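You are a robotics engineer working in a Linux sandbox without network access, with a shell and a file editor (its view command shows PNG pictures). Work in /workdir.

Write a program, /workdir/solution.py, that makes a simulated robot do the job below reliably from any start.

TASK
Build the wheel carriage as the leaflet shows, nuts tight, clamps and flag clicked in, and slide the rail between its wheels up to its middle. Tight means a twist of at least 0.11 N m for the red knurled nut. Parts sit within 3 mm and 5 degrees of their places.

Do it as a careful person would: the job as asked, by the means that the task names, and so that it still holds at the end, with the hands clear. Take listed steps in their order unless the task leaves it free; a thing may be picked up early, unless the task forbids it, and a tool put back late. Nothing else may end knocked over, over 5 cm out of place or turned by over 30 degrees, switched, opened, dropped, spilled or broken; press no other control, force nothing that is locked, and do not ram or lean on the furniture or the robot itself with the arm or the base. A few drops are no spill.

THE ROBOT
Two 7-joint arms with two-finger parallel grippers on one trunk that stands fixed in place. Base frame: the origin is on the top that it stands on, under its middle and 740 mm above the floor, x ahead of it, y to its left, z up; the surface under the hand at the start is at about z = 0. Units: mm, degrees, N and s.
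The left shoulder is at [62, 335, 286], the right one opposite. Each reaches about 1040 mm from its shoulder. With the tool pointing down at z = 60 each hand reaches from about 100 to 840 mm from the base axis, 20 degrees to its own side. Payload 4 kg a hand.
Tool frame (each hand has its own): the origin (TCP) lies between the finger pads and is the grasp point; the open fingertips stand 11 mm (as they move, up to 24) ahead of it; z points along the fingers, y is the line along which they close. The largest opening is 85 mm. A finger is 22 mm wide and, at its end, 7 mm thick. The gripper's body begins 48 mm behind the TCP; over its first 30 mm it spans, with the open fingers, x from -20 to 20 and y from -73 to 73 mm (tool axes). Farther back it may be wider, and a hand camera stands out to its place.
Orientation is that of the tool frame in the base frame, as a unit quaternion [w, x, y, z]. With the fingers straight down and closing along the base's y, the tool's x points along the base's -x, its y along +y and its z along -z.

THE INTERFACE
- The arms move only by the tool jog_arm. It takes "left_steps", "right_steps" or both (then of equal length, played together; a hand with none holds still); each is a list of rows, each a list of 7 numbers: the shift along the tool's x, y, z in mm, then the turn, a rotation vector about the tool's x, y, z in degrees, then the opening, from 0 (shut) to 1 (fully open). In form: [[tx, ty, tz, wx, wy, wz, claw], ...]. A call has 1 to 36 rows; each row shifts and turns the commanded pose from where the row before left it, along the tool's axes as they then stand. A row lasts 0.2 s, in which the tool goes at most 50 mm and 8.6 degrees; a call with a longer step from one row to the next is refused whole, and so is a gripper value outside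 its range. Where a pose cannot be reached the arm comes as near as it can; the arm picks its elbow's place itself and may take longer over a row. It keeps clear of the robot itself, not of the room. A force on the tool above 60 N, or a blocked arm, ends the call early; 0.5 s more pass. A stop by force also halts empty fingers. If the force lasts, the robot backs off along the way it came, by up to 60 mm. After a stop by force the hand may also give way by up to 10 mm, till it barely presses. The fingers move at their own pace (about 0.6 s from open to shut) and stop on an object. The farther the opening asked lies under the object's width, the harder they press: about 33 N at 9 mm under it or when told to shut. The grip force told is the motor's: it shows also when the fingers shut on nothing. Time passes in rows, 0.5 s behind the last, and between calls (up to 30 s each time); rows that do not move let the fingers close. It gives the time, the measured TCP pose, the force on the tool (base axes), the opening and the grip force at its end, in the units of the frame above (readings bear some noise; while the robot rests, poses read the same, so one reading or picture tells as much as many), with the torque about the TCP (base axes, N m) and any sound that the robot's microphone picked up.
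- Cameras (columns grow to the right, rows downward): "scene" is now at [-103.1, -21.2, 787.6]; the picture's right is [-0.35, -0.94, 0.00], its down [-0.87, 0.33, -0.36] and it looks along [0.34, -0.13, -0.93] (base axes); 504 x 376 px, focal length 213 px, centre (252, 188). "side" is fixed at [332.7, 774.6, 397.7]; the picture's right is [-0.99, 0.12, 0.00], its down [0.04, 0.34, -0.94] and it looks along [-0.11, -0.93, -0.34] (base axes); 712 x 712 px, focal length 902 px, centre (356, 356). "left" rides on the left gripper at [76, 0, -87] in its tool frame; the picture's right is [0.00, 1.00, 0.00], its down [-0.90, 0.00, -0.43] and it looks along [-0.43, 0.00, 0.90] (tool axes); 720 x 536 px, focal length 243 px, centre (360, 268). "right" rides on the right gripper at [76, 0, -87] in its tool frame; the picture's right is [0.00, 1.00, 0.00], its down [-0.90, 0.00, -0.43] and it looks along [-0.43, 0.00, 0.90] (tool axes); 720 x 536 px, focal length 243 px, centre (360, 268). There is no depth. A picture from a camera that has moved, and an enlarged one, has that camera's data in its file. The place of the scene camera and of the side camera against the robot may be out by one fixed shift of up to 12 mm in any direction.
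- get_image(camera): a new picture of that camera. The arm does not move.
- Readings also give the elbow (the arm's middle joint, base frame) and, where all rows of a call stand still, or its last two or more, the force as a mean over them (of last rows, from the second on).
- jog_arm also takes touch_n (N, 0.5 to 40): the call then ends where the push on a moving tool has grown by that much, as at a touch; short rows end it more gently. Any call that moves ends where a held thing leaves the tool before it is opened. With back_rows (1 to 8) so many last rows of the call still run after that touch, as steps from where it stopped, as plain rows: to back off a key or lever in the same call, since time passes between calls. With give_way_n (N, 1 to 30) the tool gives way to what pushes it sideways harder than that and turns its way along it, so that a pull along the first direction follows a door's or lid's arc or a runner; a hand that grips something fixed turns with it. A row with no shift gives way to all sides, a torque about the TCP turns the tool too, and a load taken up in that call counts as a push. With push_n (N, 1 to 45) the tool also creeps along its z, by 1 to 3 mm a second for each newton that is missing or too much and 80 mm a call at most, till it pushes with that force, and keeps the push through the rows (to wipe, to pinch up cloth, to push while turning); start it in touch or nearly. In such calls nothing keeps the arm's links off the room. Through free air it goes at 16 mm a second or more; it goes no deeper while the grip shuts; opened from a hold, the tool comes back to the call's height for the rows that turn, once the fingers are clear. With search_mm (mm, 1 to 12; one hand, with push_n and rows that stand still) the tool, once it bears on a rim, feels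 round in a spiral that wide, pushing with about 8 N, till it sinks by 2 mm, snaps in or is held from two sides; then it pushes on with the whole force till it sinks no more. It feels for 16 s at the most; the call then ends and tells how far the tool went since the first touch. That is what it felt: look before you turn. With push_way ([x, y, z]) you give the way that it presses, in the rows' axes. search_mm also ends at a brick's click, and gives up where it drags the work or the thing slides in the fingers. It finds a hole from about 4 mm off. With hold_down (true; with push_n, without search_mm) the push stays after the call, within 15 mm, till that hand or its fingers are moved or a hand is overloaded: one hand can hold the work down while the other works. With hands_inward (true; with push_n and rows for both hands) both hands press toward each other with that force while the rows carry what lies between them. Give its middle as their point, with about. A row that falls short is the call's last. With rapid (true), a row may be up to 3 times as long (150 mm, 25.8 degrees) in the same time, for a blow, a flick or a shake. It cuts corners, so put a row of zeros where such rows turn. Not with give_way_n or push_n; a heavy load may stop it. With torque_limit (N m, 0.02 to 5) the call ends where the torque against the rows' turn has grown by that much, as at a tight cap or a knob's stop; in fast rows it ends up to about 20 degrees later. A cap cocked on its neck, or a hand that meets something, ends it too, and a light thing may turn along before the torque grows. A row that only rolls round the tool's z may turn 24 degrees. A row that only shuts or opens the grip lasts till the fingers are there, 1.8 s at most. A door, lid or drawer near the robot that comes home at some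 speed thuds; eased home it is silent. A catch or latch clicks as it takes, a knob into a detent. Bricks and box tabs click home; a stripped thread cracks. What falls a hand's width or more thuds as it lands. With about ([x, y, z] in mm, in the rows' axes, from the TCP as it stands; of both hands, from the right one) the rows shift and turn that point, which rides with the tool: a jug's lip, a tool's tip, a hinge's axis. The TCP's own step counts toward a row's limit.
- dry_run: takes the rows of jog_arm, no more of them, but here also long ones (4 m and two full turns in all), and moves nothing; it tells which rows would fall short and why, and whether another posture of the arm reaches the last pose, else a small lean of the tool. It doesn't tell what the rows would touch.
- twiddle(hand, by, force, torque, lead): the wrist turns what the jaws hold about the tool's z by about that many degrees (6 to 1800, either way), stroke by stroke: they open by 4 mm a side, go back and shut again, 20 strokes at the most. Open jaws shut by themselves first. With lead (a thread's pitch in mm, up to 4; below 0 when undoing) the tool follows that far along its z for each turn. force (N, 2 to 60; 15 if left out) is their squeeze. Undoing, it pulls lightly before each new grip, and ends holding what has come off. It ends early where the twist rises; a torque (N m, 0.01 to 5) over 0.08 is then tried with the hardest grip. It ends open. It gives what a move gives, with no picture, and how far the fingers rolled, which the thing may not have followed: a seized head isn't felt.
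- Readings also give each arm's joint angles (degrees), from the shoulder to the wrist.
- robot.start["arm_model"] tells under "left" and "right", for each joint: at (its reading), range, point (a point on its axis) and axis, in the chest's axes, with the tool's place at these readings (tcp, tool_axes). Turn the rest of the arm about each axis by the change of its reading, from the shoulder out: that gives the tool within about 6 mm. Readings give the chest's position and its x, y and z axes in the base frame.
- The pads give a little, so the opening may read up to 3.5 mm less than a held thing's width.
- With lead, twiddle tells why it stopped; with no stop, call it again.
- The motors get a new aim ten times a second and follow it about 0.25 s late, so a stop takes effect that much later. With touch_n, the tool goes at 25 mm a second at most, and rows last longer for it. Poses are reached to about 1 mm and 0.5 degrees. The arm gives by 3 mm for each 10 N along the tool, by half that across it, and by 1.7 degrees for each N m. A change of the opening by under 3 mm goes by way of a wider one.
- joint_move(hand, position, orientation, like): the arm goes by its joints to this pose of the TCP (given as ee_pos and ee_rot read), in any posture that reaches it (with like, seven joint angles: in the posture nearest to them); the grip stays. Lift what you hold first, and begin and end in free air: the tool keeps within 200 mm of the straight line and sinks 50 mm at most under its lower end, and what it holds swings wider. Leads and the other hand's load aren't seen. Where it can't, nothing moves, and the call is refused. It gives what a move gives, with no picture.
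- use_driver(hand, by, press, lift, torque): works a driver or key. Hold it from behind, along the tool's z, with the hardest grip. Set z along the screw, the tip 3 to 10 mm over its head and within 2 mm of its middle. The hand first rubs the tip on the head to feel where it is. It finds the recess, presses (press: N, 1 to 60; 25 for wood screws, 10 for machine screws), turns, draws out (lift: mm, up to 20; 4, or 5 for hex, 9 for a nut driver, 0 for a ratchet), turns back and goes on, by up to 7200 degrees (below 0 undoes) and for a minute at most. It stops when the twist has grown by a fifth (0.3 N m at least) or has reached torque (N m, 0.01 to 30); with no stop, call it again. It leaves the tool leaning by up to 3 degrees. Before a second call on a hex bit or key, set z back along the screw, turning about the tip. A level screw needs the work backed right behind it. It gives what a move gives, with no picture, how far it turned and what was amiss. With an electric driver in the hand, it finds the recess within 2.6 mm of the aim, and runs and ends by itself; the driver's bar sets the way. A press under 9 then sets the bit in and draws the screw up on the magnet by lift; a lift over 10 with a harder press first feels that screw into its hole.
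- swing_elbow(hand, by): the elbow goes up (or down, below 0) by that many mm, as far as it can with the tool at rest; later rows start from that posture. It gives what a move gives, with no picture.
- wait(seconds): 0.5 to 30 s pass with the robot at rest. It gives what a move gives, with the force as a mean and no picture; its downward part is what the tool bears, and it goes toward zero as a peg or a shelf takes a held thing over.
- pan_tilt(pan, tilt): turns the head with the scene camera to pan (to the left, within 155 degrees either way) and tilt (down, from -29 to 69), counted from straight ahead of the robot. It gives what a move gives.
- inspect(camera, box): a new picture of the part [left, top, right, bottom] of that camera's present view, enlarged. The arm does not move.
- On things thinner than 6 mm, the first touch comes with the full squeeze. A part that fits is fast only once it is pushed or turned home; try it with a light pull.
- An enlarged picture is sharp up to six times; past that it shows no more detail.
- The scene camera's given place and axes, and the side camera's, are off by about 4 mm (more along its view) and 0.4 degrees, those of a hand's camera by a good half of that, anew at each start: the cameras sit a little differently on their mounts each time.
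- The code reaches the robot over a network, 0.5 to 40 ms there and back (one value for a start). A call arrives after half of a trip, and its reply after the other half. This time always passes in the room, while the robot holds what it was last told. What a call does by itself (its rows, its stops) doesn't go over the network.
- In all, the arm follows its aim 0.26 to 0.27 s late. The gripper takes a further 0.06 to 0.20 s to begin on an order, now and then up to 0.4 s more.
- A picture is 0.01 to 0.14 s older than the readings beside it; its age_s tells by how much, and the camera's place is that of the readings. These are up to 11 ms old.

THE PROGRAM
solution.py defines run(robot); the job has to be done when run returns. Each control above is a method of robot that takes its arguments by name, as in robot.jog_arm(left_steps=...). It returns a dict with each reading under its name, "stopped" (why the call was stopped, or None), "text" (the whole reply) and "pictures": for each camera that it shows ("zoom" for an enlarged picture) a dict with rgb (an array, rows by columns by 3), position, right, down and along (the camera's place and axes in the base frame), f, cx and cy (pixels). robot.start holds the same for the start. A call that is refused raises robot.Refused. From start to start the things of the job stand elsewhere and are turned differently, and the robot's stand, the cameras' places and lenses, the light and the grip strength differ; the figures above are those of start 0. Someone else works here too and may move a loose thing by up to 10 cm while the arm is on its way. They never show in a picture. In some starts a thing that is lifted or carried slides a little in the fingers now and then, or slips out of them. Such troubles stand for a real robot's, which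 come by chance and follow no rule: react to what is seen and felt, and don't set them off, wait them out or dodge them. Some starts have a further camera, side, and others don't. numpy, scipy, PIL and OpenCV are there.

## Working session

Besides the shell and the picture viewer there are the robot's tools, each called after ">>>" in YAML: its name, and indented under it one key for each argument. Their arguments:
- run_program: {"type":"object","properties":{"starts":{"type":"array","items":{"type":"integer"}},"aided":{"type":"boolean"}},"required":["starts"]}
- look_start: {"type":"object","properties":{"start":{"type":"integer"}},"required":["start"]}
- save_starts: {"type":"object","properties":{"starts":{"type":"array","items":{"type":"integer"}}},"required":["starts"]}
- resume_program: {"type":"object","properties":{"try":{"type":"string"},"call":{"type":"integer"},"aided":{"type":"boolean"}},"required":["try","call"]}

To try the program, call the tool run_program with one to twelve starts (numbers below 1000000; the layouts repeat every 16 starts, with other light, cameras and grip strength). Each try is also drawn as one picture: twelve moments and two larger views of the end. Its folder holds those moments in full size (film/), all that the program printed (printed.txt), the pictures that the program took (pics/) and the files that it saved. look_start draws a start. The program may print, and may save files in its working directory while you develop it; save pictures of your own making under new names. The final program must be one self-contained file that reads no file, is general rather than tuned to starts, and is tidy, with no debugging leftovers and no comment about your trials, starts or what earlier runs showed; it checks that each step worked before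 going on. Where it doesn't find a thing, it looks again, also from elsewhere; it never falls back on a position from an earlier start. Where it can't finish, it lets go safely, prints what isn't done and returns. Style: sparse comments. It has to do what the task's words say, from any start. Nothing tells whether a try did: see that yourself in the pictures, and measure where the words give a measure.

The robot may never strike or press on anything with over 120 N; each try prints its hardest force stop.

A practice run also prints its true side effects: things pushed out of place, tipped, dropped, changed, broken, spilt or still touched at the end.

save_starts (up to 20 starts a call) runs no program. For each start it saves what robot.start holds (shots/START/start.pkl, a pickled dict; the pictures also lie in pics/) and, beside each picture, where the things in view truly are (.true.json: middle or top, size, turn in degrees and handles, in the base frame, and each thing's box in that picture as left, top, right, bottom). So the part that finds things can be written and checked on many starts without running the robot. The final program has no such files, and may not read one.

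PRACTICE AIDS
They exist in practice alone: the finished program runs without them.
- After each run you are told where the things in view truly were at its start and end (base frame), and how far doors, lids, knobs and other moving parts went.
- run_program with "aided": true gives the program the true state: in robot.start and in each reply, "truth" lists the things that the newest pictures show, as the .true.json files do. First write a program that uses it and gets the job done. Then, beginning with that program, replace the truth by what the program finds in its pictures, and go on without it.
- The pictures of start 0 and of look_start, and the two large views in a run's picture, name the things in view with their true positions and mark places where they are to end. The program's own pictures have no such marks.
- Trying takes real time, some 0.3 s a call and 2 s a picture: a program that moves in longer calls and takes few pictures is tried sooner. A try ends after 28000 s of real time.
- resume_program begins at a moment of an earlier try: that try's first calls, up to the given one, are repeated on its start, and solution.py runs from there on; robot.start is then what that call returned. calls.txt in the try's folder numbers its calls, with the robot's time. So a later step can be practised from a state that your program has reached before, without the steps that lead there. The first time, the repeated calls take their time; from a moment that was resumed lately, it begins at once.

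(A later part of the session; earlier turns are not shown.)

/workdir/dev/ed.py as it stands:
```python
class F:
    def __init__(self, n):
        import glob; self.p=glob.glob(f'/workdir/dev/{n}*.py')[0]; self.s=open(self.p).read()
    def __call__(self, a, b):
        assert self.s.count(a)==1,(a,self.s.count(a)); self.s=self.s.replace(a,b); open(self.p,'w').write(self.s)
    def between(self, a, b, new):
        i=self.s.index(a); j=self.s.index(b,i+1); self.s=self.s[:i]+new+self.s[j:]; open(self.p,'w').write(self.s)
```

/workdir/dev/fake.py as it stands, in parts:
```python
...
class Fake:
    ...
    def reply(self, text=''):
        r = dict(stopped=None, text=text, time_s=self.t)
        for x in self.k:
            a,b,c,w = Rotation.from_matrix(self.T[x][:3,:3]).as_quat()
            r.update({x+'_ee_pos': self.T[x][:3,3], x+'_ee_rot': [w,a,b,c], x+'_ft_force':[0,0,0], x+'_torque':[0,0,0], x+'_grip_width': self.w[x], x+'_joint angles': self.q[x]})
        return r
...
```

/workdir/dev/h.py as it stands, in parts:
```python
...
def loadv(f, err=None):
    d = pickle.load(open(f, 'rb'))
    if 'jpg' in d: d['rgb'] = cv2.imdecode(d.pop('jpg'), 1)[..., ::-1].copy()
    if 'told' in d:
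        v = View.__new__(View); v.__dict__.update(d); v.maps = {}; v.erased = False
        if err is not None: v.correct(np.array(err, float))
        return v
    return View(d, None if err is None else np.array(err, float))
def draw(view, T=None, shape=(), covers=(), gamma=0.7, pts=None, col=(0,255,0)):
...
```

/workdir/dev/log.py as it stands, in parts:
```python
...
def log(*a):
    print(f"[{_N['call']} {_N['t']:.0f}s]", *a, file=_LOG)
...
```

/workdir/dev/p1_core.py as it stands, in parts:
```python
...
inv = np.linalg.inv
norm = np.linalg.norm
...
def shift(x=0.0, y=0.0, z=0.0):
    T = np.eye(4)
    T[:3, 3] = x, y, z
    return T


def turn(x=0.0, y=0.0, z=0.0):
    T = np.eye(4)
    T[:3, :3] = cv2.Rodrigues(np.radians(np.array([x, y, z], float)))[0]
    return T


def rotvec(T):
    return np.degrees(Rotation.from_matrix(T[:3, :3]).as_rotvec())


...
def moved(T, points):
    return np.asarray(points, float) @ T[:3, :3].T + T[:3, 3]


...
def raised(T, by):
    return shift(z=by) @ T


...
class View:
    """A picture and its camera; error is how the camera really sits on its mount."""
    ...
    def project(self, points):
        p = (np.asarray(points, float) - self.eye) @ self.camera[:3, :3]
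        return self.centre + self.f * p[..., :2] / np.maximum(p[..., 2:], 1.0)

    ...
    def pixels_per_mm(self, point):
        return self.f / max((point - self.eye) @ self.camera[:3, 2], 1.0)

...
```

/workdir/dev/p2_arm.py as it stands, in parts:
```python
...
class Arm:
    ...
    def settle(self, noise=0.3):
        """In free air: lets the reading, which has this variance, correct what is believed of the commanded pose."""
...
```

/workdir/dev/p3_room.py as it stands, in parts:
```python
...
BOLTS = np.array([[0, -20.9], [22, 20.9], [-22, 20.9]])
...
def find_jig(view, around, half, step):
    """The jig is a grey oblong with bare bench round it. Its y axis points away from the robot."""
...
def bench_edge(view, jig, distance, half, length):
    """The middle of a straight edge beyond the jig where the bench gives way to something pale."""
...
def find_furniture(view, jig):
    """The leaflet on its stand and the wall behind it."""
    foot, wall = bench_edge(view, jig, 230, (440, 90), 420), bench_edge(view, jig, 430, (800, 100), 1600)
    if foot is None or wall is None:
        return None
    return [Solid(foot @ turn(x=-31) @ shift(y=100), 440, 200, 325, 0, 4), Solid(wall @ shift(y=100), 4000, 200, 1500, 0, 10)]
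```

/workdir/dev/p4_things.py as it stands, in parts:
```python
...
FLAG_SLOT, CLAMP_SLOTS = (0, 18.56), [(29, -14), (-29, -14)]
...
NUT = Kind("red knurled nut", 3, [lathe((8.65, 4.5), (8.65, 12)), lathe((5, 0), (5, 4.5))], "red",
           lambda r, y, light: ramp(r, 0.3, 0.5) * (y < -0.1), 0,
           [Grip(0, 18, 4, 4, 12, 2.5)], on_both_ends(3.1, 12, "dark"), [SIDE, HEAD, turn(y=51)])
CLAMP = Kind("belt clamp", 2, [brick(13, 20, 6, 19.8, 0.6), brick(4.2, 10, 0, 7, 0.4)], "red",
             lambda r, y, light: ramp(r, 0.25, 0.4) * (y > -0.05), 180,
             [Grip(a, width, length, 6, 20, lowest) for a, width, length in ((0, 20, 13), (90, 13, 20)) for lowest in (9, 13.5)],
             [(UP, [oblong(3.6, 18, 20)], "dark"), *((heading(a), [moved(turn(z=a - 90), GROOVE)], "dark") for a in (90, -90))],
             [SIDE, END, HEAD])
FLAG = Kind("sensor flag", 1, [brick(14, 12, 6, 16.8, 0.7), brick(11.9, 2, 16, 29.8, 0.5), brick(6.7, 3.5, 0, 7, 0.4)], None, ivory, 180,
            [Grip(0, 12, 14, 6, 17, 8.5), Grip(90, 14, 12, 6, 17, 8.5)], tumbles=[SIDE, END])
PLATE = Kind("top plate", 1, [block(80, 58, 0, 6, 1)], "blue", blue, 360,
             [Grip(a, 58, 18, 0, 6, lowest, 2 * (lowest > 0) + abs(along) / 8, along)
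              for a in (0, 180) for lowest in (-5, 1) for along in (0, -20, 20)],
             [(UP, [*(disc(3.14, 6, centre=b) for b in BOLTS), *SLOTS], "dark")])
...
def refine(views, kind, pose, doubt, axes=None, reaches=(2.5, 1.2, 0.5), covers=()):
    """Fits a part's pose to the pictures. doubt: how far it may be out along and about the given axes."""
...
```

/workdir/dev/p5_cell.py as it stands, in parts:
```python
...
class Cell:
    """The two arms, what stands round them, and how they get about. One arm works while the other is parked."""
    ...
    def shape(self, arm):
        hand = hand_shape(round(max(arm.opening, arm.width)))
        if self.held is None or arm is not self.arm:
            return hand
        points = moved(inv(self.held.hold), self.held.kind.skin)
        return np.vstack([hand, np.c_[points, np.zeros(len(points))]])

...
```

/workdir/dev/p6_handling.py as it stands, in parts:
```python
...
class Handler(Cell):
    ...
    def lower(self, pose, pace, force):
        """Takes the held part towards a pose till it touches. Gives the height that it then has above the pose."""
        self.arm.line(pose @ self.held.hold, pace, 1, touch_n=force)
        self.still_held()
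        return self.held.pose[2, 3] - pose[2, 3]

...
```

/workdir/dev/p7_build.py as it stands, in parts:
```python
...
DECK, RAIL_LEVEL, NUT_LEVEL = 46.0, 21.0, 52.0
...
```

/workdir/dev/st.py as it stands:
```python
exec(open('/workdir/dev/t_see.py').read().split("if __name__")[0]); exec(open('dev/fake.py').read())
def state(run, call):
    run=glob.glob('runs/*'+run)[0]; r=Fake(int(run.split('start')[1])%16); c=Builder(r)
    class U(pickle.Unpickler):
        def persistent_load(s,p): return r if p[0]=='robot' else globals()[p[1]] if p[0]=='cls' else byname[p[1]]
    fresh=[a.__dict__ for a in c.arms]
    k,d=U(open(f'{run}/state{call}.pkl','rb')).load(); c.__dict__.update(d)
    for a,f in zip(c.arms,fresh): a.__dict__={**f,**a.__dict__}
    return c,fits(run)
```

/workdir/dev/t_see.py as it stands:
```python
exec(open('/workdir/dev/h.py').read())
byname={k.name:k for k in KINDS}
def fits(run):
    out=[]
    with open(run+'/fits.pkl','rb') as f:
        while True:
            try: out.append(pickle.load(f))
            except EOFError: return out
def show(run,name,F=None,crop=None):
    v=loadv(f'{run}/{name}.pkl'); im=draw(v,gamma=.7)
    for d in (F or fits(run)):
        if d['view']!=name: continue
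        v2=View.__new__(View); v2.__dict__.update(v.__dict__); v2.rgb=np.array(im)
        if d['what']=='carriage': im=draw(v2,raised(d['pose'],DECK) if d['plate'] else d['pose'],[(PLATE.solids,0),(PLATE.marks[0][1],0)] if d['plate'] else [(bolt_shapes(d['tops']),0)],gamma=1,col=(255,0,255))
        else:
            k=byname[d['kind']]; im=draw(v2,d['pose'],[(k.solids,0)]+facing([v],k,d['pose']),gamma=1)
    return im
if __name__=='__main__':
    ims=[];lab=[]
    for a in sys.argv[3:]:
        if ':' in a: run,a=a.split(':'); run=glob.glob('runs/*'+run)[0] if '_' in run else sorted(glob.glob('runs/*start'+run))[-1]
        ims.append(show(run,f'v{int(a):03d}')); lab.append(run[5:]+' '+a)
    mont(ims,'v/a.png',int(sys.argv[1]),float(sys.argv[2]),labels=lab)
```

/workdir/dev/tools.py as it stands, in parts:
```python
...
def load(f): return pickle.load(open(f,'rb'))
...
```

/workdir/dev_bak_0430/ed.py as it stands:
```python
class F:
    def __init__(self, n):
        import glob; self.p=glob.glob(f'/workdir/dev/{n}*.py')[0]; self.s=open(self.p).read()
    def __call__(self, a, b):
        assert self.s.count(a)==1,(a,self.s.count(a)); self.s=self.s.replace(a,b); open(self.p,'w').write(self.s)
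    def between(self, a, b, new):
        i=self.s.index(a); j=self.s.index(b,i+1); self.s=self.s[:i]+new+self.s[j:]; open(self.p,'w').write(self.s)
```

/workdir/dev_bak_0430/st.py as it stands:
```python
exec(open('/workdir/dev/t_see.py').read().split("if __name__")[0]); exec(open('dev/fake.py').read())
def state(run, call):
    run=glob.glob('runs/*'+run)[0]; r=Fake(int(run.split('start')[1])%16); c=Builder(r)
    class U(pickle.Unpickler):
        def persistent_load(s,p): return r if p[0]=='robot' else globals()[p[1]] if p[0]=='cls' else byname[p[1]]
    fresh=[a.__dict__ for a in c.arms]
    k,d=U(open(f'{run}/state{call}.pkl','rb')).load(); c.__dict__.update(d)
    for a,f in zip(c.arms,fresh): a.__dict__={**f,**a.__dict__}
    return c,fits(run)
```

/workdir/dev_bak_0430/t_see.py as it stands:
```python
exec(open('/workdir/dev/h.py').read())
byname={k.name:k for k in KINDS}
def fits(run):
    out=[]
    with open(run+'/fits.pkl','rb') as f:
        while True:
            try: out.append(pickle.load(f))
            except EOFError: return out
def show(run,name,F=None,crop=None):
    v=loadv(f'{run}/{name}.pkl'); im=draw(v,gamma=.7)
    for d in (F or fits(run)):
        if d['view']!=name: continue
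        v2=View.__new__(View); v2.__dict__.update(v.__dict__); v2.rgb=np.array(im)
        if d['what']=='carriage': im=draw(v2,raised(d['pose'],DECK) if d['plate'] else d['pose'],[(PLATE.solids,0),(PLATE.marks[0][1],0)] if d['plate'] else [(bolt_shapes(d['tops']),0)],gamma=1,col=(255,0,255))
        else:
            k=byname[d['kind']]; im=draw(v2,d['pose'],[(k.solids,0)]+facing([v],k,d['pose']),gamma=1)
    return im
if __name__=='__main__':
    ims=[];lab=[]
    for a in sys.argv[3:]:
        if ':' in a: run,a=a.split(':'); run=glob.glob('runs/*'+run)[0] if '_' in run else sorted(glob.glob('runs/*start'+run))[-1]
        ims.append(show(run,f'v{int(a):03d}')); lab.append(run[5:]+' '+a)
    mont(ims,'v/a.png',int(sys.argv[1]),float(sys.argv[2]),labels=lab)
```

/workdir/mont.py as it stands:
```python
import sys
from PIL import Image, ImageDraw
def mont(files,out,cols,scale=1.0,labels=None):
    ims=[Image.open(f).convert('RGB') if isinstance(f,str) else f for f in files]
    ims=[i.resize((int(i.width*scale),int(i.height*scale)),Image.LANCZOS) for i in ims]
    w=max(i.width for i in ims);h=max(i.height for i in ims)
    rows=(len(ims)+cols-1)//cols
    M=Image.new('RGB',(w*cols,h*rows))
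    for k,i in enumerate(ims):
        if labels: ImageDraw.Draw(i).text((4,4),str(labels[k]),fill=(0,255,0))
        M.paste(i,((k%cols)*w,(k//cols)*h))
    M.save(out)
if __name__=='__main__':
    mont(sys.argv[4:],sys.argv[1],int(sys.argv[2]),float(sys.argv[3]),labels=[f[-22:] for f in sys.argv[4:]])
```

View /workdir/v/a.png

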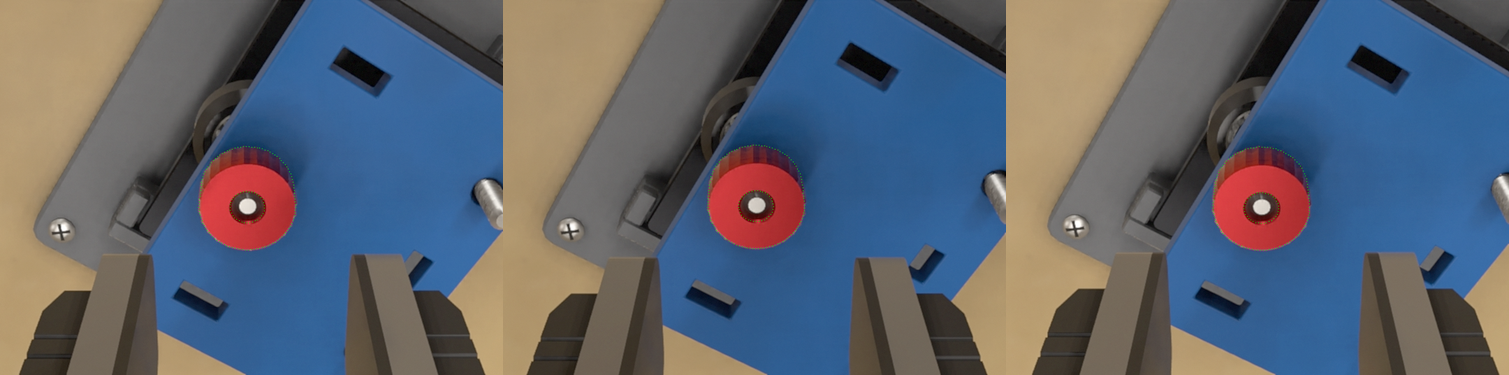

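```bash
cd /workdir && cat > dev/t_n3.py <<'E'
exec(open('/workdir/dev/st.py').read())
import re
out=[]
for run in sorted(glob.glob('runs/033_*')+glob.glob('runs/029_*')):
    F=fits(run); L=open(run+'/log.txt').read().split('\n'); bolt=None; row=[]
    calls={}
    for f in sorted(glob.glob(run+'/v*.pkl')):
        d=pickle.load(open(f,'rb')); calls[d['call']]=f
    for l in L:
        if m:=re.search(r'screw_on (\d)',l): bolt=int(m[1]); tot=0
        if m:=re.search(r'fingers rolled: ([\d.]+)',l): tot+=float(m[1])
        if 'torque asked for' in l:
            call=int(l[1:].split()[0]); f=calls[min(k for k in calls if k>call)]; name=f[-8:-4]
            C=[d for d in F if d['view']<name and d['what']=='carriage'][-1]['pose']
            v=loadv(f)
            share,seen=refine([v], NUT, C @ shift(*BOLTS[bolt], NUT_LEVEL + 1), [0.5, 0.5, 5, 0, 0, 0])
            share,deck=refine([v], PLATE, raised(C, DECK), [1, 1, 0, 0, 0, 1.5], covers=[moved(seen,s) for s in NUT.solids])
            share,s2=refine([v], NUT, deck @ shift(*BOLTS[bolt], 7), [0.1, 0.1, 5, 0, 0, 0])
            row.append(f"{seen[2,3]:.1f}/{s2[2,3]:.1f}({tot:.0f})")
    print(run[5:],row)
E
python3 dev/t_n3.py
```

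```text
029_start64 ['53.7/51.4(2146)', '52.9/53.4(2190)', '52.8/52.3(2151)']
029_start65 []
029_start67 ['52.5/52.3(2131)', '52.8/51.7(2155)', '53.0/52.9(2152)']
029_start68 ['53.8/53.2(2171)', '53.4/52.6(2149)', '53.7/52.5(2143)']
029_start71 ['53.9/52.6(2131)', '53.1/52.3(2134)', '53.4/53.4(2142)']
029_start72 ['53.8/54.0(2176)', '53.1/51.6(2168)', '52.9/51.5(2156)']
029_start75 ['54.8/52.4(2142)', '53.4/51.8(2144)', '54.2/53.3(2144)', '53.6/53.2(2156)']
029_start79 []
033_start80 ['53.6/52.4(2150)', '54.1/52.1(2148)', '53.6/51.5(2136)']
033_start81 ['53.6/53.8(2162)', '53.7/52.3(2151)', '53.1/52.9(2171)']
033_start82 ['53.3/51.8(2146)', '52.5/52.0(2146)', '53.8/52.5(2161)']
033_start85 ['53.3/52.6(2141)', '53.4/51.0(2140)', '54.1/52.5(2148)']
033_start86 ['53.8/51.8(2131)', '51.7/53.2(2143)', '52.8/53.6(2138)']
033_start89 ['52.9/53.0(2172)', '53.6/53.7(2162)', '53.7/52.5(2189)']
033_start90 ['53.2/52.6(2146)', '52.0/53.4(2122)', '53.0/53.7(2132)']
033_start91 ['53.5/51.8(2138)', '52.8/52.4(2150)', '53.4/52.1(2156)']
033_start92 ['54.8/53.8(2158)', '54.8/54.0(2206)', '54.0/53.5(2254)', '52.3/53.3(2136)', '52.9/52.5(2165)']
033_start93 ['53.9/53.3(2156)', '53.5/53.2(2145)', '53.4/53.5(2165)']
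033_start94 ['53.9/51.8(2141)', '52.5/53.6(2166)', '53.1/52.5(2167)']
033_start95 ['53.9/53.4(2160)', '53.1/52.3(2153)', '53.9/52.8(2143)']
```

```bash
cd /workdir && cat > /tmp/e.py <<'E'
exec(open('dev/ed.py').read())
f=F('p7')
f("""            if self.lower(pose, 4, 6) > 1.5:
                return False
            if not self.arm.reply["stopped"]:
                self.arm.settle()
""","""            height = self.lower(pose, 4, 6)
            if not self.arm.reply["stopped"]:
                self.arm.settle()
            elif height > 1.5:
                return False
""")
f("seen[2, 3] > NUT_LEVEL + 2.5:","seen[2, 3] > NUT_LEVEL + 3.8:")
E
python3 /tmp/e.py; cat > dev/t_end.py <<'E'
exec(open('/workdir/dev/st.py').read())
ims=[];lab=[]
for run in sorted(glob.glob(f'runs/{sys.argv[1]}_*')):
    F=fits(run); C=[d for d in F if d['what']=='carriage'][-1]; names=[f"v{int(C['view'][1:])-1:03d}",C['view']]
    vs=[loadv(f'{run}/{n}.pkl') for n in names]; row=[]
    for kind,slot in ((FLAG,FLAG_SLOT),(CLAMP,CLAMP_SLOTS[0]),(CLAMP,CLAMP_SLOTS[1])):
        s,p=refine(vs,kind,C['pose']@shift(*slot,DECK),[2,2,3,3,3,3]); o=inv(C['pose']@shift(*slot,DECK))@p
        row.append(f"{s:.2f} {moved(o,kind.middle)-kind.middle} {norm(rotvec(o)):.1f}")
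    print(run[5:],' | '.join(row))
    v=vs[0]; c=v.project(moved(C['pose'],[0,0,50])); h=int(60*v.pixels_per_mm(moved(C['pose'],[0,0,50])))
    ims.append(draw(v).crop((int(c[0])-h,int(c[1])-h,int(c[0])+h,int(c[1])+h)).resize((360,360))); lab.append(run[5:])
mont(ims,'v/a.png',4,1,labels=lab)
E
python3 dev/t_end.py 033
```

```text
033_start80 0.99 [-0.03  0.58  0.56] 0.4 | 0.74 [-0.06  0.11  0.62] 2.6 | 0.71 [0.07 0.01 0.69] 3.2
033_start81 0.86 [-0.02  0.2   1.46] 1.7 | 0.69 [-0.23  0.06  1.69] 1.9 | 0.68 [0.17 0.14 1.48] 1.9
033_start82 0.97 [0.03 0.27 0.78] 0.3 | 0.73 [-0.14 -0.31  1.24] 2.7 | 0.75 [ 0.09 -0.28  1.02] 2.6
033_start85 0.93 [0.01 0.75 0.41] 1.0 | 0.74 [-0.03  0.37  0.52] 1.8 | 0.76 [0.08 0.26 0.67] 1.7
033_start86 0.72 [ 0.03  0.88 -0.03] 3.7 | 0.65 [-0.02  0.7   0.48] 2.4 | 0.64 [0.14 0.66 0.49] 2.6
033_start89 0.86 [0.01 0.59 0.65] 1.4 | 0.73 [-0.11  0.23  0.8 ] 2.0 | 0.74 [0.1  0.18 0.82] 2.6
033_start90 0.88 [-0.04  0.36  0.93] 1.7 | 0.61 [ 0.14 -0.    1.09] 1.5 | 0.71 [ 0.13 -0.    0.99] 2.3
033_start91 0.97 [-0.    0.7   0.97] 0.4 | 0.73 [-0.13  0.17  1.44] 2.2 | 0.73 [0.18 0.1  1.28] 2.5
033_start92 0.95 [-0.08  0.07  0.43] 1.3 | 0.65 [ 0.13 -0.32  0.77] 1.9 | 0.72 [ 0.07 -0.46  0.59] 2.6
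033_start93 0.75 [-0.08  0.52  0.29] 1.5 | 0.71 [-0.15  0.23  1.28] 2.4 | 0.71 [0.1  0.17 1.05] 3.1
033_start94 0.58 [0.11 0.36 0.64] 3.8 | 0.64 [-0.08  0.24  1.01] 3.0 | 0.62 [0.18 0.32 1.08] 2.4
033_start95 0.91 [0.08 1.   0.35] 0.3 | 0.71 [-0.03  0.46  0.62] 3.0 | 0.73 [0.11 0.56 0.65] 2.7
```

View /workdir/v/a.png

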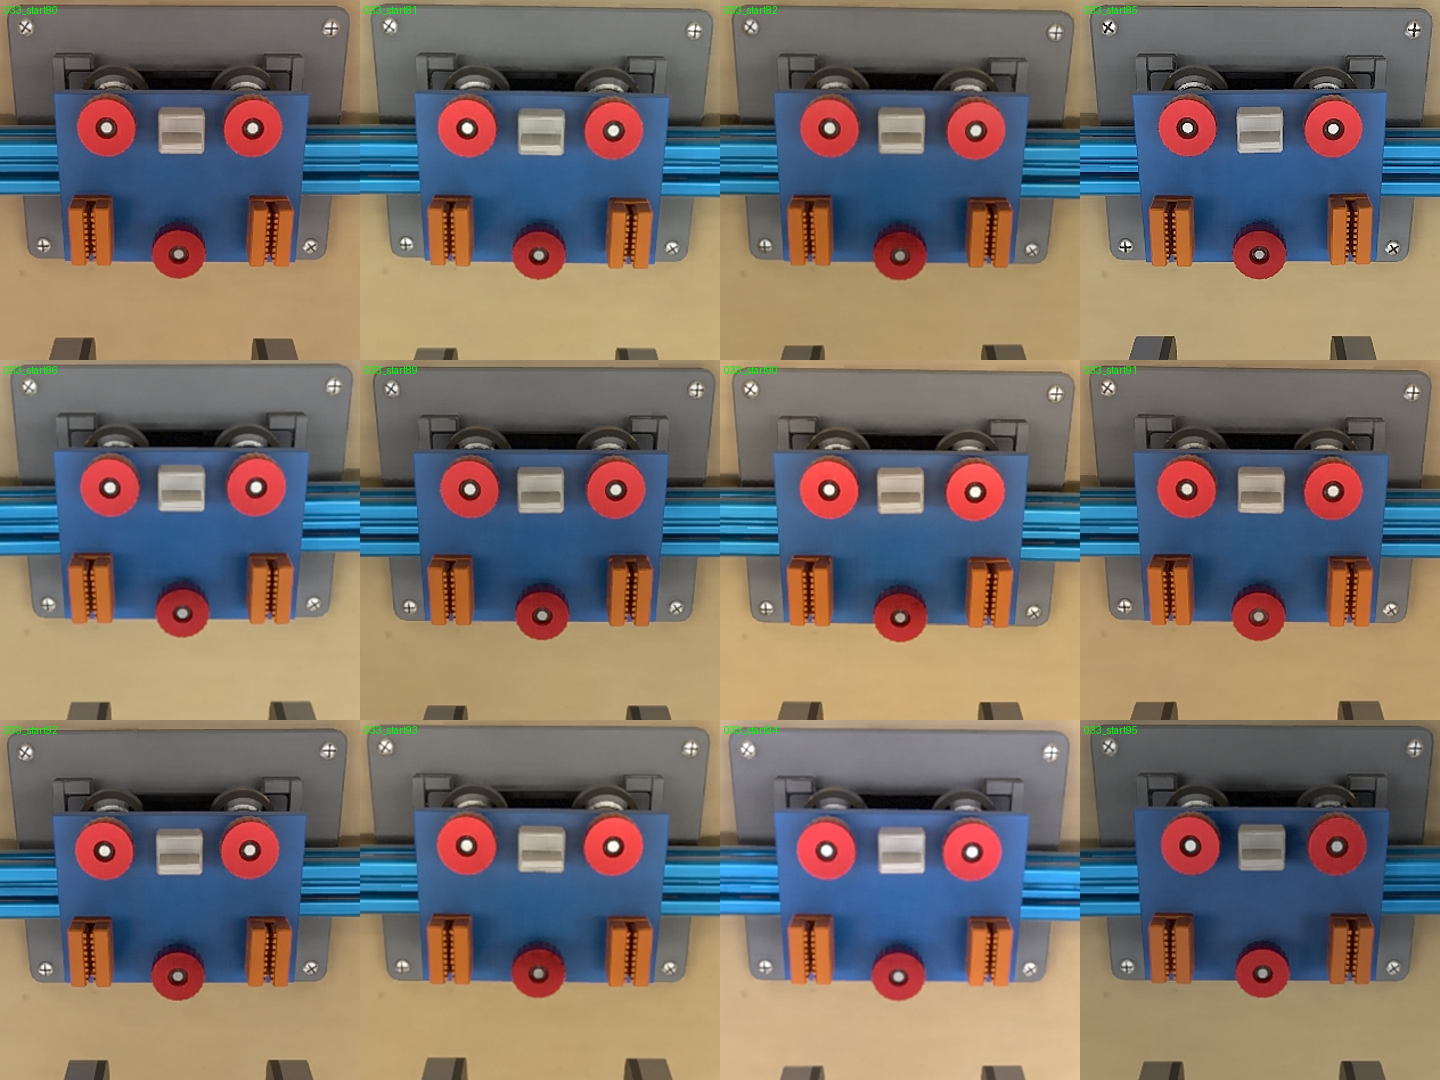

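```bash
cd /workdir && for r in runs/033_*; do echo $r snaps $(grep -c "snap" $r/log.txt) caught $(grep -c "caught" $r/log.txt) tight $(grep -c "torque asked" $r/log.txt) rails $(grep -c "see rail" $r/log.txt) slips $(grep -c slipped $r/log.txt) thud $(grep -c thud $r/log.txt) refused $(grep -c REFUSED $r/log.txt) swing $(grep -c SWING $r/log.txt); done; ls shots/3 shots/3/pics; ls v | head -50; python3 - <<'E'
import pickle,cv2,numpy as np,sys
sys.path.insert(0,'.')
exec(open('dev/h.py').read())
ims=[]
for s in range(16):
    st=pickle.load(open(f'shots/{s}/start.pkl','rb')); v=View(st['pictures']['scene'])
    jig=find_jig(v,np.array([400,0]),(340,600),4); foot=bench_edge(v,jig,230,(440,90),420)
    Fm=foot@turn(x=59)@shift(0,150,0)
    u,w=np.meshgrid(np.arange(-220,220,1.2),np.arange(160,-160,-1.2))
    px=v.project(moved(Fm,np.stack([u,w,0*u],-1))).astype(np.float32)-.5
    ims.append(Image.fromarray(cv2.remap(v.rgb,px,None,cv2.INTER_CUBIC)))
mont(ims,'v/a.png',4,1)
E
```

```text
runs/033_start80 snaps 3 caught 4 tight 3 rails 2 slips 0 thud 0 refused 0 swing 0
runs/033_start81 snaps 3 caught 2 tight 3 rails 1 slips 0 thud 0 refused 0 swing 0
runs/033_start82 snaps 3 caught 1 tight 3 rails 1 slips 0 thud 0 refused 0 swing 0
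runs/033_start85 snaps 3 caught 3 tight 3 rails 1 slips 0 thud 0 refused 0 swing 0
runs/033_start86 snaps 3 caught 5 tight 3 rails 2 slips 0 thud 0 refused 0 swing 0
runs/033_start89 snaps 3 caught 4 tight 3 rails 1 slips 0 thud 0 refused 0 swing 0
runs/033_start90 snaps 3 caught 2 tight 3 rails 1 slips 0 thud 0 refused 0 swing 0
runs/033_start91 snaps 3 caught 0 tight 3 rails 1 slips 0 thud 0 refused 0 swing 0
runs/033_start92 snaps 3 caught 1 tight 5 rails 1 slips 0 thud 0 refused 0 swing 1
runs/033_start93 snaps 3 caught 5 tight 3 rails 1 slips 0 thud 0 refused 0 swing 0
runs/033_start94 snaps 3 caught 1 tight 3 rails 1 slips 0 thud 0 refused 0 swing 0
runs/033_start95 snaps 3 caught 6 tight 3 rails 2 slips 0 thud 0 refused 0 swing 0
shots/3:
pics
start.pkl

shots/3/pics:
000_left.json
000_left.png
000_left.true.json
000_right.json
000_right.png
000_right.true.json
000_scene.json
000_scene.png
000_scene.true.json
000_side.json
000_side.png
000_side.true.json
a.png
b.png
flat.png
parts.png
sc_a.png
sc_b.png
side_0.png
side_12.png
side_4.png
side_8.png
```

View /workdir/v/a.png

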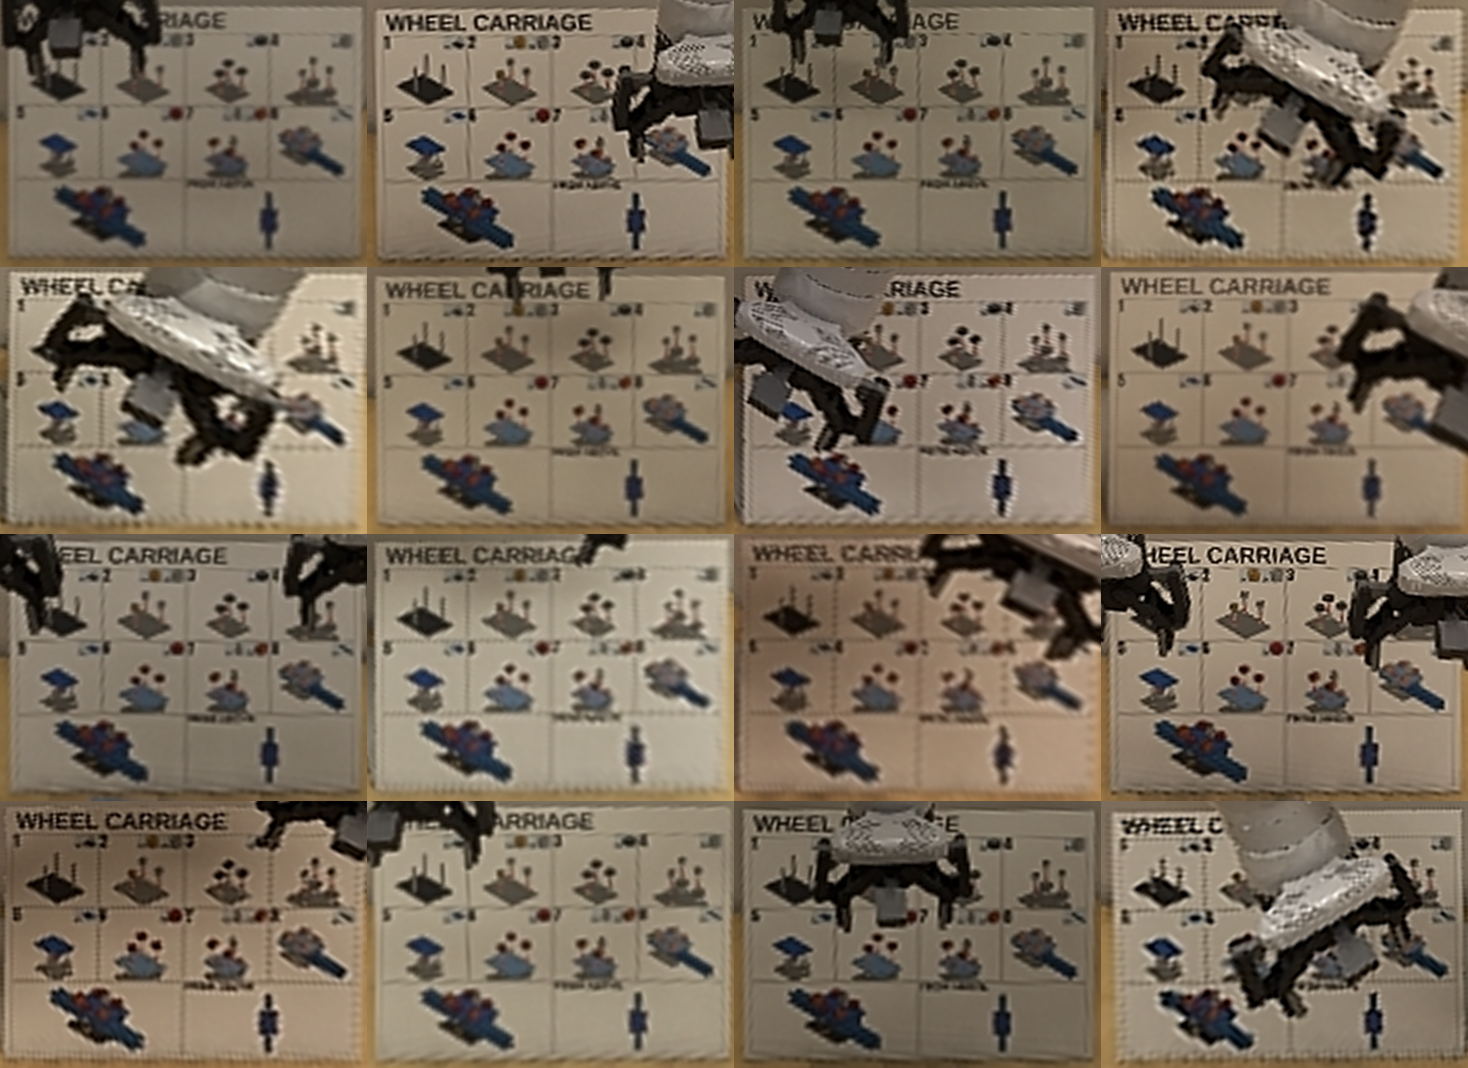

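```bash
cd /workdir && for r in 026_start54 029_start65 029_start79 032_start2 032_start11; do echo "== $r"; grep -n "left the tool\|slipped" runs/$r/log.txt | grep -v "TROUBLE the .* arm was" | head -8 | cut -c1-160; done; for r in 026_start54 029_start65 029_start79 032_start11; do echo "== $r"; grep -B4 -A7 "arm was stopped on its way: the held\|TROUBLE.*slipped" runs/$r/log.txt | grep "picked\|go \|examine\|jog_arm\|lower\|DROP" | head -24| cut -c1-170; done
```

```text
== 026_start54
52:[94 138s] TROUBLE the round spacer slipped out of the fingers
== 029_start65
75:[136 192s] jog_arm stopped in row 9 (left hand): the held thing left the tool; the commanded pose is now the measured one
78:[137 193s] TROUBLE the round spacer slipped out of the fingers
126:[210 278s] jog_arm stopped in row 10 (left hand): the held thing left the tool; the commanded pose is now the measured one
129:[211 280s] TROUBLE the guide wheel slipped out of the fingers
138:[231 316s] jog_arm heard: thud | stopped in row 15 (right hand): the held thing left the tool; the commanded pose is now the measured one
141:[232 317s] TROUBLE the guide wheel slipped out of the fingers
== 029_start79
49:[86 124s] TROUBLE the hex spacer slipped out of the fingers
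== 032_start2
200:[336 438s] TROUBLE the top plate slipped out of the fingers
213:[357 468s] TROUBLE the top plate slipped out of the fingers
223:[377 495s] jog_arm stopped in row 5 (right hand): the held thing left the tool; the commanded pose is now the measured one
225:[377 495s] TROUBLE the top plate slipped out of the fingers
247:[423 564s] jog_arm heard: thud | stopped in row 8 (left hand): the held thing left the tool; the commanded pose is now the measured one
249:[423 564s] TROUBLE the top plate slipped out of the fingers
266:[449 595s] TROUBLE the top plate slipped out of the fingers
295:[497 664s] TROUBLE the red knurled nut slipped out of the fingers
== 032_start11
57:[111 157s] jog_arm stopped in row 11 (left hand): the held thing left the tool; the commanded pose is now the measured one
59:[111 157s] TROUBLE the round spacer slipped out of the fingers
== 026_start54
[86 131s] go left [ 432.  -255.2   95. ] yaw -150 swing 0 True off [-0.1 -1.1  0.3] J [ 52  68 -24  33  23  82  85]
[87 131s] examine v020 True spacer [ 431.1 -253.9    5. ] tilt 0 yaw 0 sc 2.52
[90 132s] go left [ 431.1 -253.9   72.5] yaw -150 swing 0 True off [ 0.7 -1.2  0.8] J [ 51  69 -24  35  23  79  85]
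[98 144s] go left [ 441.3 -167.   230. ] yaw -120 swing 0 True off [ 1.2 -1.4  0.3] J [ 45  50 -21  46  16  86  60]
[101 147s] go left [ 424.1 -241.6   93. ] yaw -120 swing 12 True off [-1.2 -0.6  1.3] J [ 49  54 -19  64  20  52  50]
[102 147s] examine v023 True spacer [ 433.4 -256.4    5. ] tilt 0 yaw 0 sc 2.53
[105 149s] go left [ 433.4 -256.4   72.5] yaw -120 swing 0 True off [ 0.4 -0.3  0.5] J [ 53  68 -16  34  15  78  58]
== 029_start65
[134 189s] picked v025 round spacer w 11.9 11.9 hold [-0.6  0.  21.7] r [-0.  -0.2 -0. ]
[136 192s] jog_arm stopped in row 9 (left hand): the held thing left the tool; the commanded pose is now the measured one
[139 195s] go left [343.8 236.1  95. ] yaw -60 swing 0 True off [-0.7  1.1 -0.1] J [  5  22 -17 131  12  29  29]
[140 195s] examine v026 True spacer [342.6 237.    5. ] tilt 0 yaw 0 sc 2.35
[143 197s] go left [342.6 237.   72.5] yaw -60 swing 0 True off [-0.1 -0.5  0.1] J [  7  25 -14 132  15  25  26]
[147 203s] picked v027 round spacer w 12.0 12.0 hold [-1.  -0.  22.1] r [0.  0.3 0. ]
[150 206s] go left [316.8  82.3 115.1] yaw -60 swing 0 True off [-0.5 -1.7  0.8] J [ 30  25 -19 118  12  39   3]
[208 276s] picked v034 guide wheel w 24.0 24.0 hold [-0.3  0.  20.6] r [0.  0.1 0. ]
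[210 278s] jog_arm stopped in row 10 (left hand): the held thing left the tool; the commanded pose is now the measured one
[213 283s] go left [240.6 320.3  86.6] yaw -60 swing 25 True off [-0.3  0.1  1.1] J [-10  29 -17 130   9  47  46]
[214 283s] examine v035 True wheel [202.6 322.6   5. ] tilt 0 yaw 0 sc 2.63
[216 289s] go left [100.  556.5 400. ] yaw 80 swing 0 True off [ 0.3 -0.4  1. ] J [-49 -14  22 100   5  93  -9]
[225 306s] go right [202.6 322.6  72.1] yaw 0 swing 0 True off [-0.8  0.6  0.6] J [ 74  63 -10  46   9  72 -82]
[229 313s] picked v036 guide wheel w 24.0 24.0 hold [-1.6 -0.  20.3] r [0.  0.1 0. ]
[231 316s] jog_arm heard: thud | stopped in row 15 (right hand): the held thing left the tool; the commanded pose is now the measured one
[234 319s] go right [365.6  60.6 230. ] yaw 0 swing 0 True off [ 0.  -1.   0.4] J [ 44  30 -13  82   7  69 -58]
[237 323s] go right [433.6 183.5  95. ] yaw 0 swing 0 True off [0.8 2.2 0.1] J [ 50  56 -10  56   9  68 -59]
[238 323s] examine v038 True wheel [432.8 183.7   5. ] tilt 0 yaw 0 sc 2.58
[241 324s] go right [432.8 183.7  72.1] yaw 0 swing 0 True off [-0.   1.  -0.5] J [ 50  57 -10  58   9  65 -59]
[245 330s] picked v039 guide wheel w 24.1 24.1 hold [ 0.  -0.  20.4] r [-0.  -0.1  0. ]
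== 029_start79
[82 118s] lower to 67.0 f6: +-0.3 side [-1.1 -0.1] F [-0.7 -0.1 -0.4] 
[83 119s] lower to 67.0 f6: +0.0 side [-1.   0.1] F [-0.2  0.2 -0.6] 
[85 121s] lower to 58.0 f6: +0.1 side [-0.1 -0.1] F [-0.1 -0.4 -0.5] 
[90 131s] go right [279.2 245.3 230. ] yaw 150 swing 0 True off [-1.   0.2 -1.6] J [ 59  49 -28  50  21  85  70]
[93 135s] go right [435.5  90.4 230. ] yaw 150 swing 0 True off [0.8 0.6 0.5] J [ 34  41 -29  65  19  78  89]
[96 139s] go right [532.6 197.6 218.6] yaw 90 swing 12 True off [-0.   0.9 -0.4] J [ 43  53 -15  42  13  74  37]
== 032_start11
[109 154s] picked v022 round spacer w 11.8 11.8 hold [ 1.1 -0.  20.4] r [ 0.  0. -0.]
[111 157s] jog_arm stopped in row 11 (left hand): the held thing left the tool; the commanded pose is now the measured one
[112 158s] jog_arm heard: thud, thud
[115 161s] go left [193.3  39.3 170. ] yaw -30 swing 0 True off [0.6 0.7 0.3] J [ 51  14 -16 121   5  47 -40]
[118 163s] go left [100.6  29.3 230. ] yaw -30 swing 0 True off [-0.3 -0.  -0. ] J [ 61   6 -23 116   3  58 -55]
[121 166s] go left [131.8 222.  232.8] yaw -30 swing 12 True off [-1.1  0.   0.6] J [ 45 -11  -7 132  -2  71 -22]
```

>>> save_starts:
  starts: [1000,2001,3002,40003,50004,60005,70006,80007,900008,100009,110010,120011,130012,140013,150014,160015,777777,654321,314159,271828]

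```text
shots/1000: start.pkl, pics/000_scene.true.json, pics/000_right.true.json, pics/000_left.true.json, pics/000_side.true.json
shots/2001: start.pkl, pics/000_scene.true.json, pics/000_right.true.json, pics/000_left.true.json, pics/000_side.true.json
shots/3002: start.pkl, pics/000_scene.true.json, pics/000_right.true.json, pics/000_left.true.json, pics/000_side.true.json
shots/40003: start.pkl, pics/000_scene.true.json, pics/000_right.true.json, pics/000_left.true.json, pics/000_side.true.json
shots/50004: start.pkl, pics/000_scene.true.json, pics/000_right.true.json, pics/000_left.true.json, pics/000_side.true.json
shots/60005: start.pkl, pics/000_scene.true.json, pics/000_right.true.json, pics/000_left.true.json, pics/000_side.true.json
shots/70006: start.pkl, pics/000_scene.true.json, pics/000_right.true.json, pics/000_left.true.json, pics/000_side.true.json
shots/80007: start.pkl, pics/000_scene.true.json, pics/000_right.true.json, pics/000_left.true.json, pics/000_side.true.json
shots/900008: start.pkl, pics/000_scene.true.json, pics/000_right.true.json, pics/000_left.true.json, pics/000_side.true.json
shots/100009: start.pkl, pics/000_scene.true.json, pics/000_right.true.json, pics/000_left.true.json, pics/000_side.true.json
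shots/110010: start.pkl, pics/000_scene.true.json, pics/000_right.true.json, pics/000_left.true.json, pics/000_side.true.json
shots/120011: start.pkl, pics/000_scene.true.json, pics/000_right.true.json, pics/000_left.true.json, pics/000_side.true.json
shots/130012: start.pkl, pics/000_scene.true.json, pics/000_right.true.json, pics/000_left.true.json, pics/000_side.true.json
shots/140013: start.pkl, pics/000_scene.true.json, pics/000_right.true.json, pics/000_left.true.json, pics/000_side.true.json
shots/150014: start.pkl, pics/000_scene.true.json, pics/000_right.true.json, pics/000_left.true.json, pics/000_side.true.json
shots/160015: start.pkl, pics/000_scene.true.json, pics/000_right.true.json, pics/000_left.true.json, pics/000_side.true.json
shots/777777: start.pkl, pics/000_scene.true.json, pics/000_right.true.json, pics/000_left.true.json, pics/000_side.true.json
shots/654321: start.pkl, pics/000_scene.true.json, pics/000_right.true.json, pics/000_left.true.json, pics/000_side.true.json
shots/314159: start.pkl, pics/000_scene.true.json, pics/000_right.true.json, pics/000_left.true.json, pics/000_side.true.json
shots/271828: start.pkl, pics/000_scene.true.json, pics/000_right.true.json, pics/000_left.true.json, pics/000_side.true.json
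```

```bash
cd /workdir && cat > dev/t_starts.py <<'E'
exec(open('/workdir/dev/h.py').read()); exec(open('dev/fake.py').read())
for s in sorted(int(x) for x in os.listdir('shots')):
    r=Fake(s); c=Cell(r); row=[]
    for a in c.arms:
        v=View(r.start['pictures'][a.side]); d=inv(a.pose)@v.tool
        row.append(f"{d[:3,3].round(1)} {norm(rotvec(d)):.1f} f{v.f:.1f} {v.rgb.shape[:2]}")
    v=View(r.start['pictures']['scene']); jig=find_jig(v,np.array([400,0]),(340,600),4); fu=None if jig is None else find_furniture(v,jig)
    print(s,s%16,*row,f"scene f{v.f:.0f} {v.eye.round()}",None if jig is None else jig[:2,3].round(),fu is not None,c.arms[0].shoulder.round(), round(float(v.rgb.mean())))
E
python3 dev/t_starts.py
```

```text
0 0 [ 0.3  0.1 -0.1] 0.1 f243.4 (536, 720) [-0.5 -0.6  0.2] 0.0 f243.4 (536, 720) scene f213 [-103.  -21.  788.] [240.  12.] True [  60. -330.  286.] 94
1 1 [-0.3  0.1 -0.2] 0.1 f243.4 (536, 720) [0.6 0.6 0.5] 0.0 f243.4 (536, 720) scene f233 [-94.   9. 792.] [300.  52.] True [  60. -330.  286.] 91
2 2 [ 0.  -0.3  0.4] 0.1 f243.4 (536, 720) [-0.2  1.   0.2] 0.1 f243.4 (536, 720) scene f236 [-98. -10. 789.] [240.   4.] True [  60. -330.  286.] 91
3 3 [-0.1  0.4 -0.2] 0.1 f243.4 (536, 720) [ 0.3 -0.5  0.1] 0.1 f243.4 (536, 720) scene f190 [-92. -17. 795.] [ 312. -240.] True [  60. -330.  286.] 103
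4 4 [0.1 0.1 0. ] 0.2 f243.4 (536, 720) [ 0.3 -0.8 -0.2] 0.2 f243.4 (536, 720) scene f193 [-92. -34. 800.] [ 412. -276.] True [  60. -330.  286.] 110
5 5 [-0.1  0.2  0.2] 0.1 f243.4 (536, 720) [ 0.5 -0.9 -0.1] 0.1 f243.4 (536, 720) scene f226 [-95. -16. 792.] [240.   8.] True [  60. -330.  286.] 100
6 6 [ 0.3 -0.1 -0. ] 0.1 f243.4 (536, 720) [-1.   0.3  0.2] 0.1 f243.4 (536, 720) scene f210 [-112.  -41.  789.] [ 340. -284.] True [  60. -330.  286.] 97
7 7 [ 0.3 -0.5  0. ] 0.1 f243.4 (536, 720) [-0.6  0.2  0.3] 0.1 f243.4 (536, 720) scene f230 [-88. -23. 800.] [ 368. -244.] True [  60. -330.  286.] 103
8 8 [-0.2  0.1 -0.2] 0.1 f243.4 (536, 720) [0.6 0.3 0. ] 0.1 f243.4 (536, 720) scene f205 [-93.  -6. 793.] [252.  12.] True [  60. -330.  286.] 93
9 9 [-0.1 -0.  -0.1] 0.1 f243.4 (536, 720) [1.1 0.1 0. ] 0.1 f243.4 (536, 720) scene f191 [-92. -46. 807.] [ 272. -284.] True [  60. -330.  286.] 116
10 10 [0.2 0.3 0.3] 0.1 f243.4 (536, 720) [1.1 0.3 0.2] 0.1 f243.4 (536, 720) scene f194 [-82.  -4. 803.] [ 312. -176.] True [  60. -330.  286.] 104
11 11 [ 0.1 -0.  -0.3] 0.1 f243.4 (536, 720) [-0.2 -0.5  0.4] 0.1 f243.4 (536, 720) scene f234 [-100.  -10.  788.] [244.  12.] True [  60. -330.  286.] 105
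12 12 [ 0.2  0.3 -0. ] 0.1 f243.4 (536, 720) [ 0.9 -0.5  0.1] 0.1 f243.4 (536, 720) scene f195 [-92. -16. 795.] [ 284. -208.] True [  60. -330.  286.] 104
13 13 [ 0.6 -0.1 -0. ] 0.2 f243.4 (536, 720) [-0.4 -0.7  0.3] 0.1 f243.4 (536, 720) scene f200 [-92.  13. 794.] [196. -40.] True [  60. -330.  286.] 109
14 14 [ 0.1 -0.1  0.1] 0.1 f243.4 (536, 720) [-0.6  0.2 -0.1] 0.0 f243.4 (536, 720) scene f199 [-97.  -8. 790.] [188. -36.] True [  60. -330.  286.] 79
15 15 [-0.   0.3 -0. ] 0.1 f243.4 (536, 720) [ 0.6 -0.8  0. ] 0.1 f243.4 (536, 720) scene f208 [-86.  30. 804.] [320. 188.] True [  60. -330.  286.] 101
1000 8 [0.3 0.1 0.1] 0.1 f243.4 (536, 720) [-0.6  0.5  0.2] 0.1 f243.4 (536, 720) scene f196 [-92.  -4. 793.] [236.   8.] True [  60. -330.  286.] 130
2001 1 [0.2 0.3 0.1] 0.1 f243.4 (536, 720) [-0.1 -0.4 -0.1] 0.1 f243.4 (536, 720) scene f243 [-103.   22.  788.] [292.  68.] True [  60. -330.  286.] 113
3002 10 [ 0.3 -0.3 -0.2] 0.0 f243.4 (536, 720) [-0.8 -0.1  0.3] 0.0 f243.4 (536, 720) scene f259 [-97. -32. 795.] [ 296. -164.] True [  60. -330.  286.] 102
40003 3 [-0.4  0.2 -0.2] 0.1 f243.4 (536, 720) [0.8 0.9 0.4] 0.1 f243.4 (536, 720) scene f198 [-93. -25. 796.] [ 296. -248.] True [  60. -330.  286.] 105
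50004 4 [-0.3 -0.1  0.1] 0.1 f243.4 (536, 720) [ 0.6  0.4 -0.2] 0.1 f243.4 (536, 720) scene f214 [-92. -39. 803.] [ 412. -284.] True [  60. -330.  286.] 126
60005 5 [ 0.2 -0.1 -0.1] 0.1 f243.4 (536, 720) [-0.6  0.4  0.3] 0.1 f243.4 (536, 720) scene f189 [-98.  -8. 789.] [244.  20.] True [  60. -330.  286.] 131
70006 6 [ 0.2  0.1 -0.4] 0.1 f243.4 (536, 720) [-0.5 -0.8 -0.1] 0.1 f243.4 (536, 720) scene f237 [-88. -22. 800.] [ 340. -276.] True [  60. -330.  286.] 95
80007 7 [0.1 0.  0.1] 0.2 f243.4 (536, 720) [-0.6  0.4 -0.1] 0.1 f243.4 (536, 720) scene f248 [-98. -38. 798.] [ 372. -248.] True [  60. -330.  286.] 95
100009 9 [-0.2 -0.1 -0.2] 0.0 f243.4 (536, 720) [ 0.6  0.2 -0. ] 0.0 f243.4 (536, 720) scene f253 [-92. -31. 800.] [ 276. -280.] True [  60. -330.  286.] 106
110010 10 [-0.5  0.1  0.3] 0.1 f243.4 (536, 720) [ 1.1  0.7 -0.1] 0.1 f243.4 (536, 720) scene f213 [-84.   6. 801.] [ 308. -176.] True [  60. -330.  286.] 137
120011 11 [-0.2  0.2 -0.1] 0.1 f243.4 (536, 720) [0.8 0.3 0.1] 0.1 f243.4 (536, 720) scene f215 [-100.  -10.  788.] [244.  12.] True [  60. -330.  286.] 120
130012 12 [0.1 0.1 0.2] 0.1 f243.4 (536, 720) [ 0.8 -0.5  0.1] 0.1 f243.4 (536, 720) scene f202 [-90. -13. 796.] [ 276. -212.] True [  60. -330.  286.] 125
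140013 13 [-0.1 -0.3 -0.2] 0.2 f243.4 (536, 720) [-1.   0.5 -0. ] 0.2 f243.4 (536, 720) scene f246 [-101.    1.  787.] [196. -36.] True [  60. -330.  286.] 108
150014 14 [-0.3  0.4 -0. ] 0.1 f243.4 (536, 720) [0.7 0.3 0.2] 0.1 f243.4 (536, 720) scene f246 [-96.  -0. 790.] [200. -36.] True [  60. -330.  286.] 95
160015 15 [0.3 0.4 0.2] 0.1 f243.4 (536, 720) [ 0.2 -1.3  0.3] 0.1 f243.4 (536, 720) scene f250 [-96.  24. 794.] [324. 196.] True [  60. -330.  286.] 94
271828 4 [ 0.  -0.3 -0.2] 0.1 f243.4 (536, 720) [-0.8 -0.2 -0.1] 0.0 f243.4 (536, 720) scene f209 [-98. -40. 798.] [ 408. -280.] True [  60. -330.  286.] 132
314159 15 [ 0.  -0.3  0. ] 0.1 f243.4 (536, 720) [0.2 0.9 0.4] 0.1 f243.4 (536, 720) scene f220 [-90.  14. 796.] [316. 180.] True [  60. -330.  286.] 102
654321 1 [-0.1  0.1 -0.1] 0.1 f243.4 (536, 720) [0.4 1.  0.3] 0.1 f243.4 (536, 720) scene f219 [-91.   9. 795.] [296.  56.] True [  60. -330.  286.] 107
777777 1 [1.3 0.  0.2] 0.1 f243.4 (536, 720) [ 0. -1.  0.] 0.1 f243.4 (536, 720) scene f224 [-100.    5.  788.] [296.  64.] True [  60. -330.  286.] 128
900008 8 [-0.  -0.2 -0.1] 0.1 f243.4 (536, 720) [0.2 1.2 0.2] 0.2 f243.4 (536, 720) scene f224 [-97.  11. 790.] [244.   8.] True [  60. -330.  286.] 100
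```

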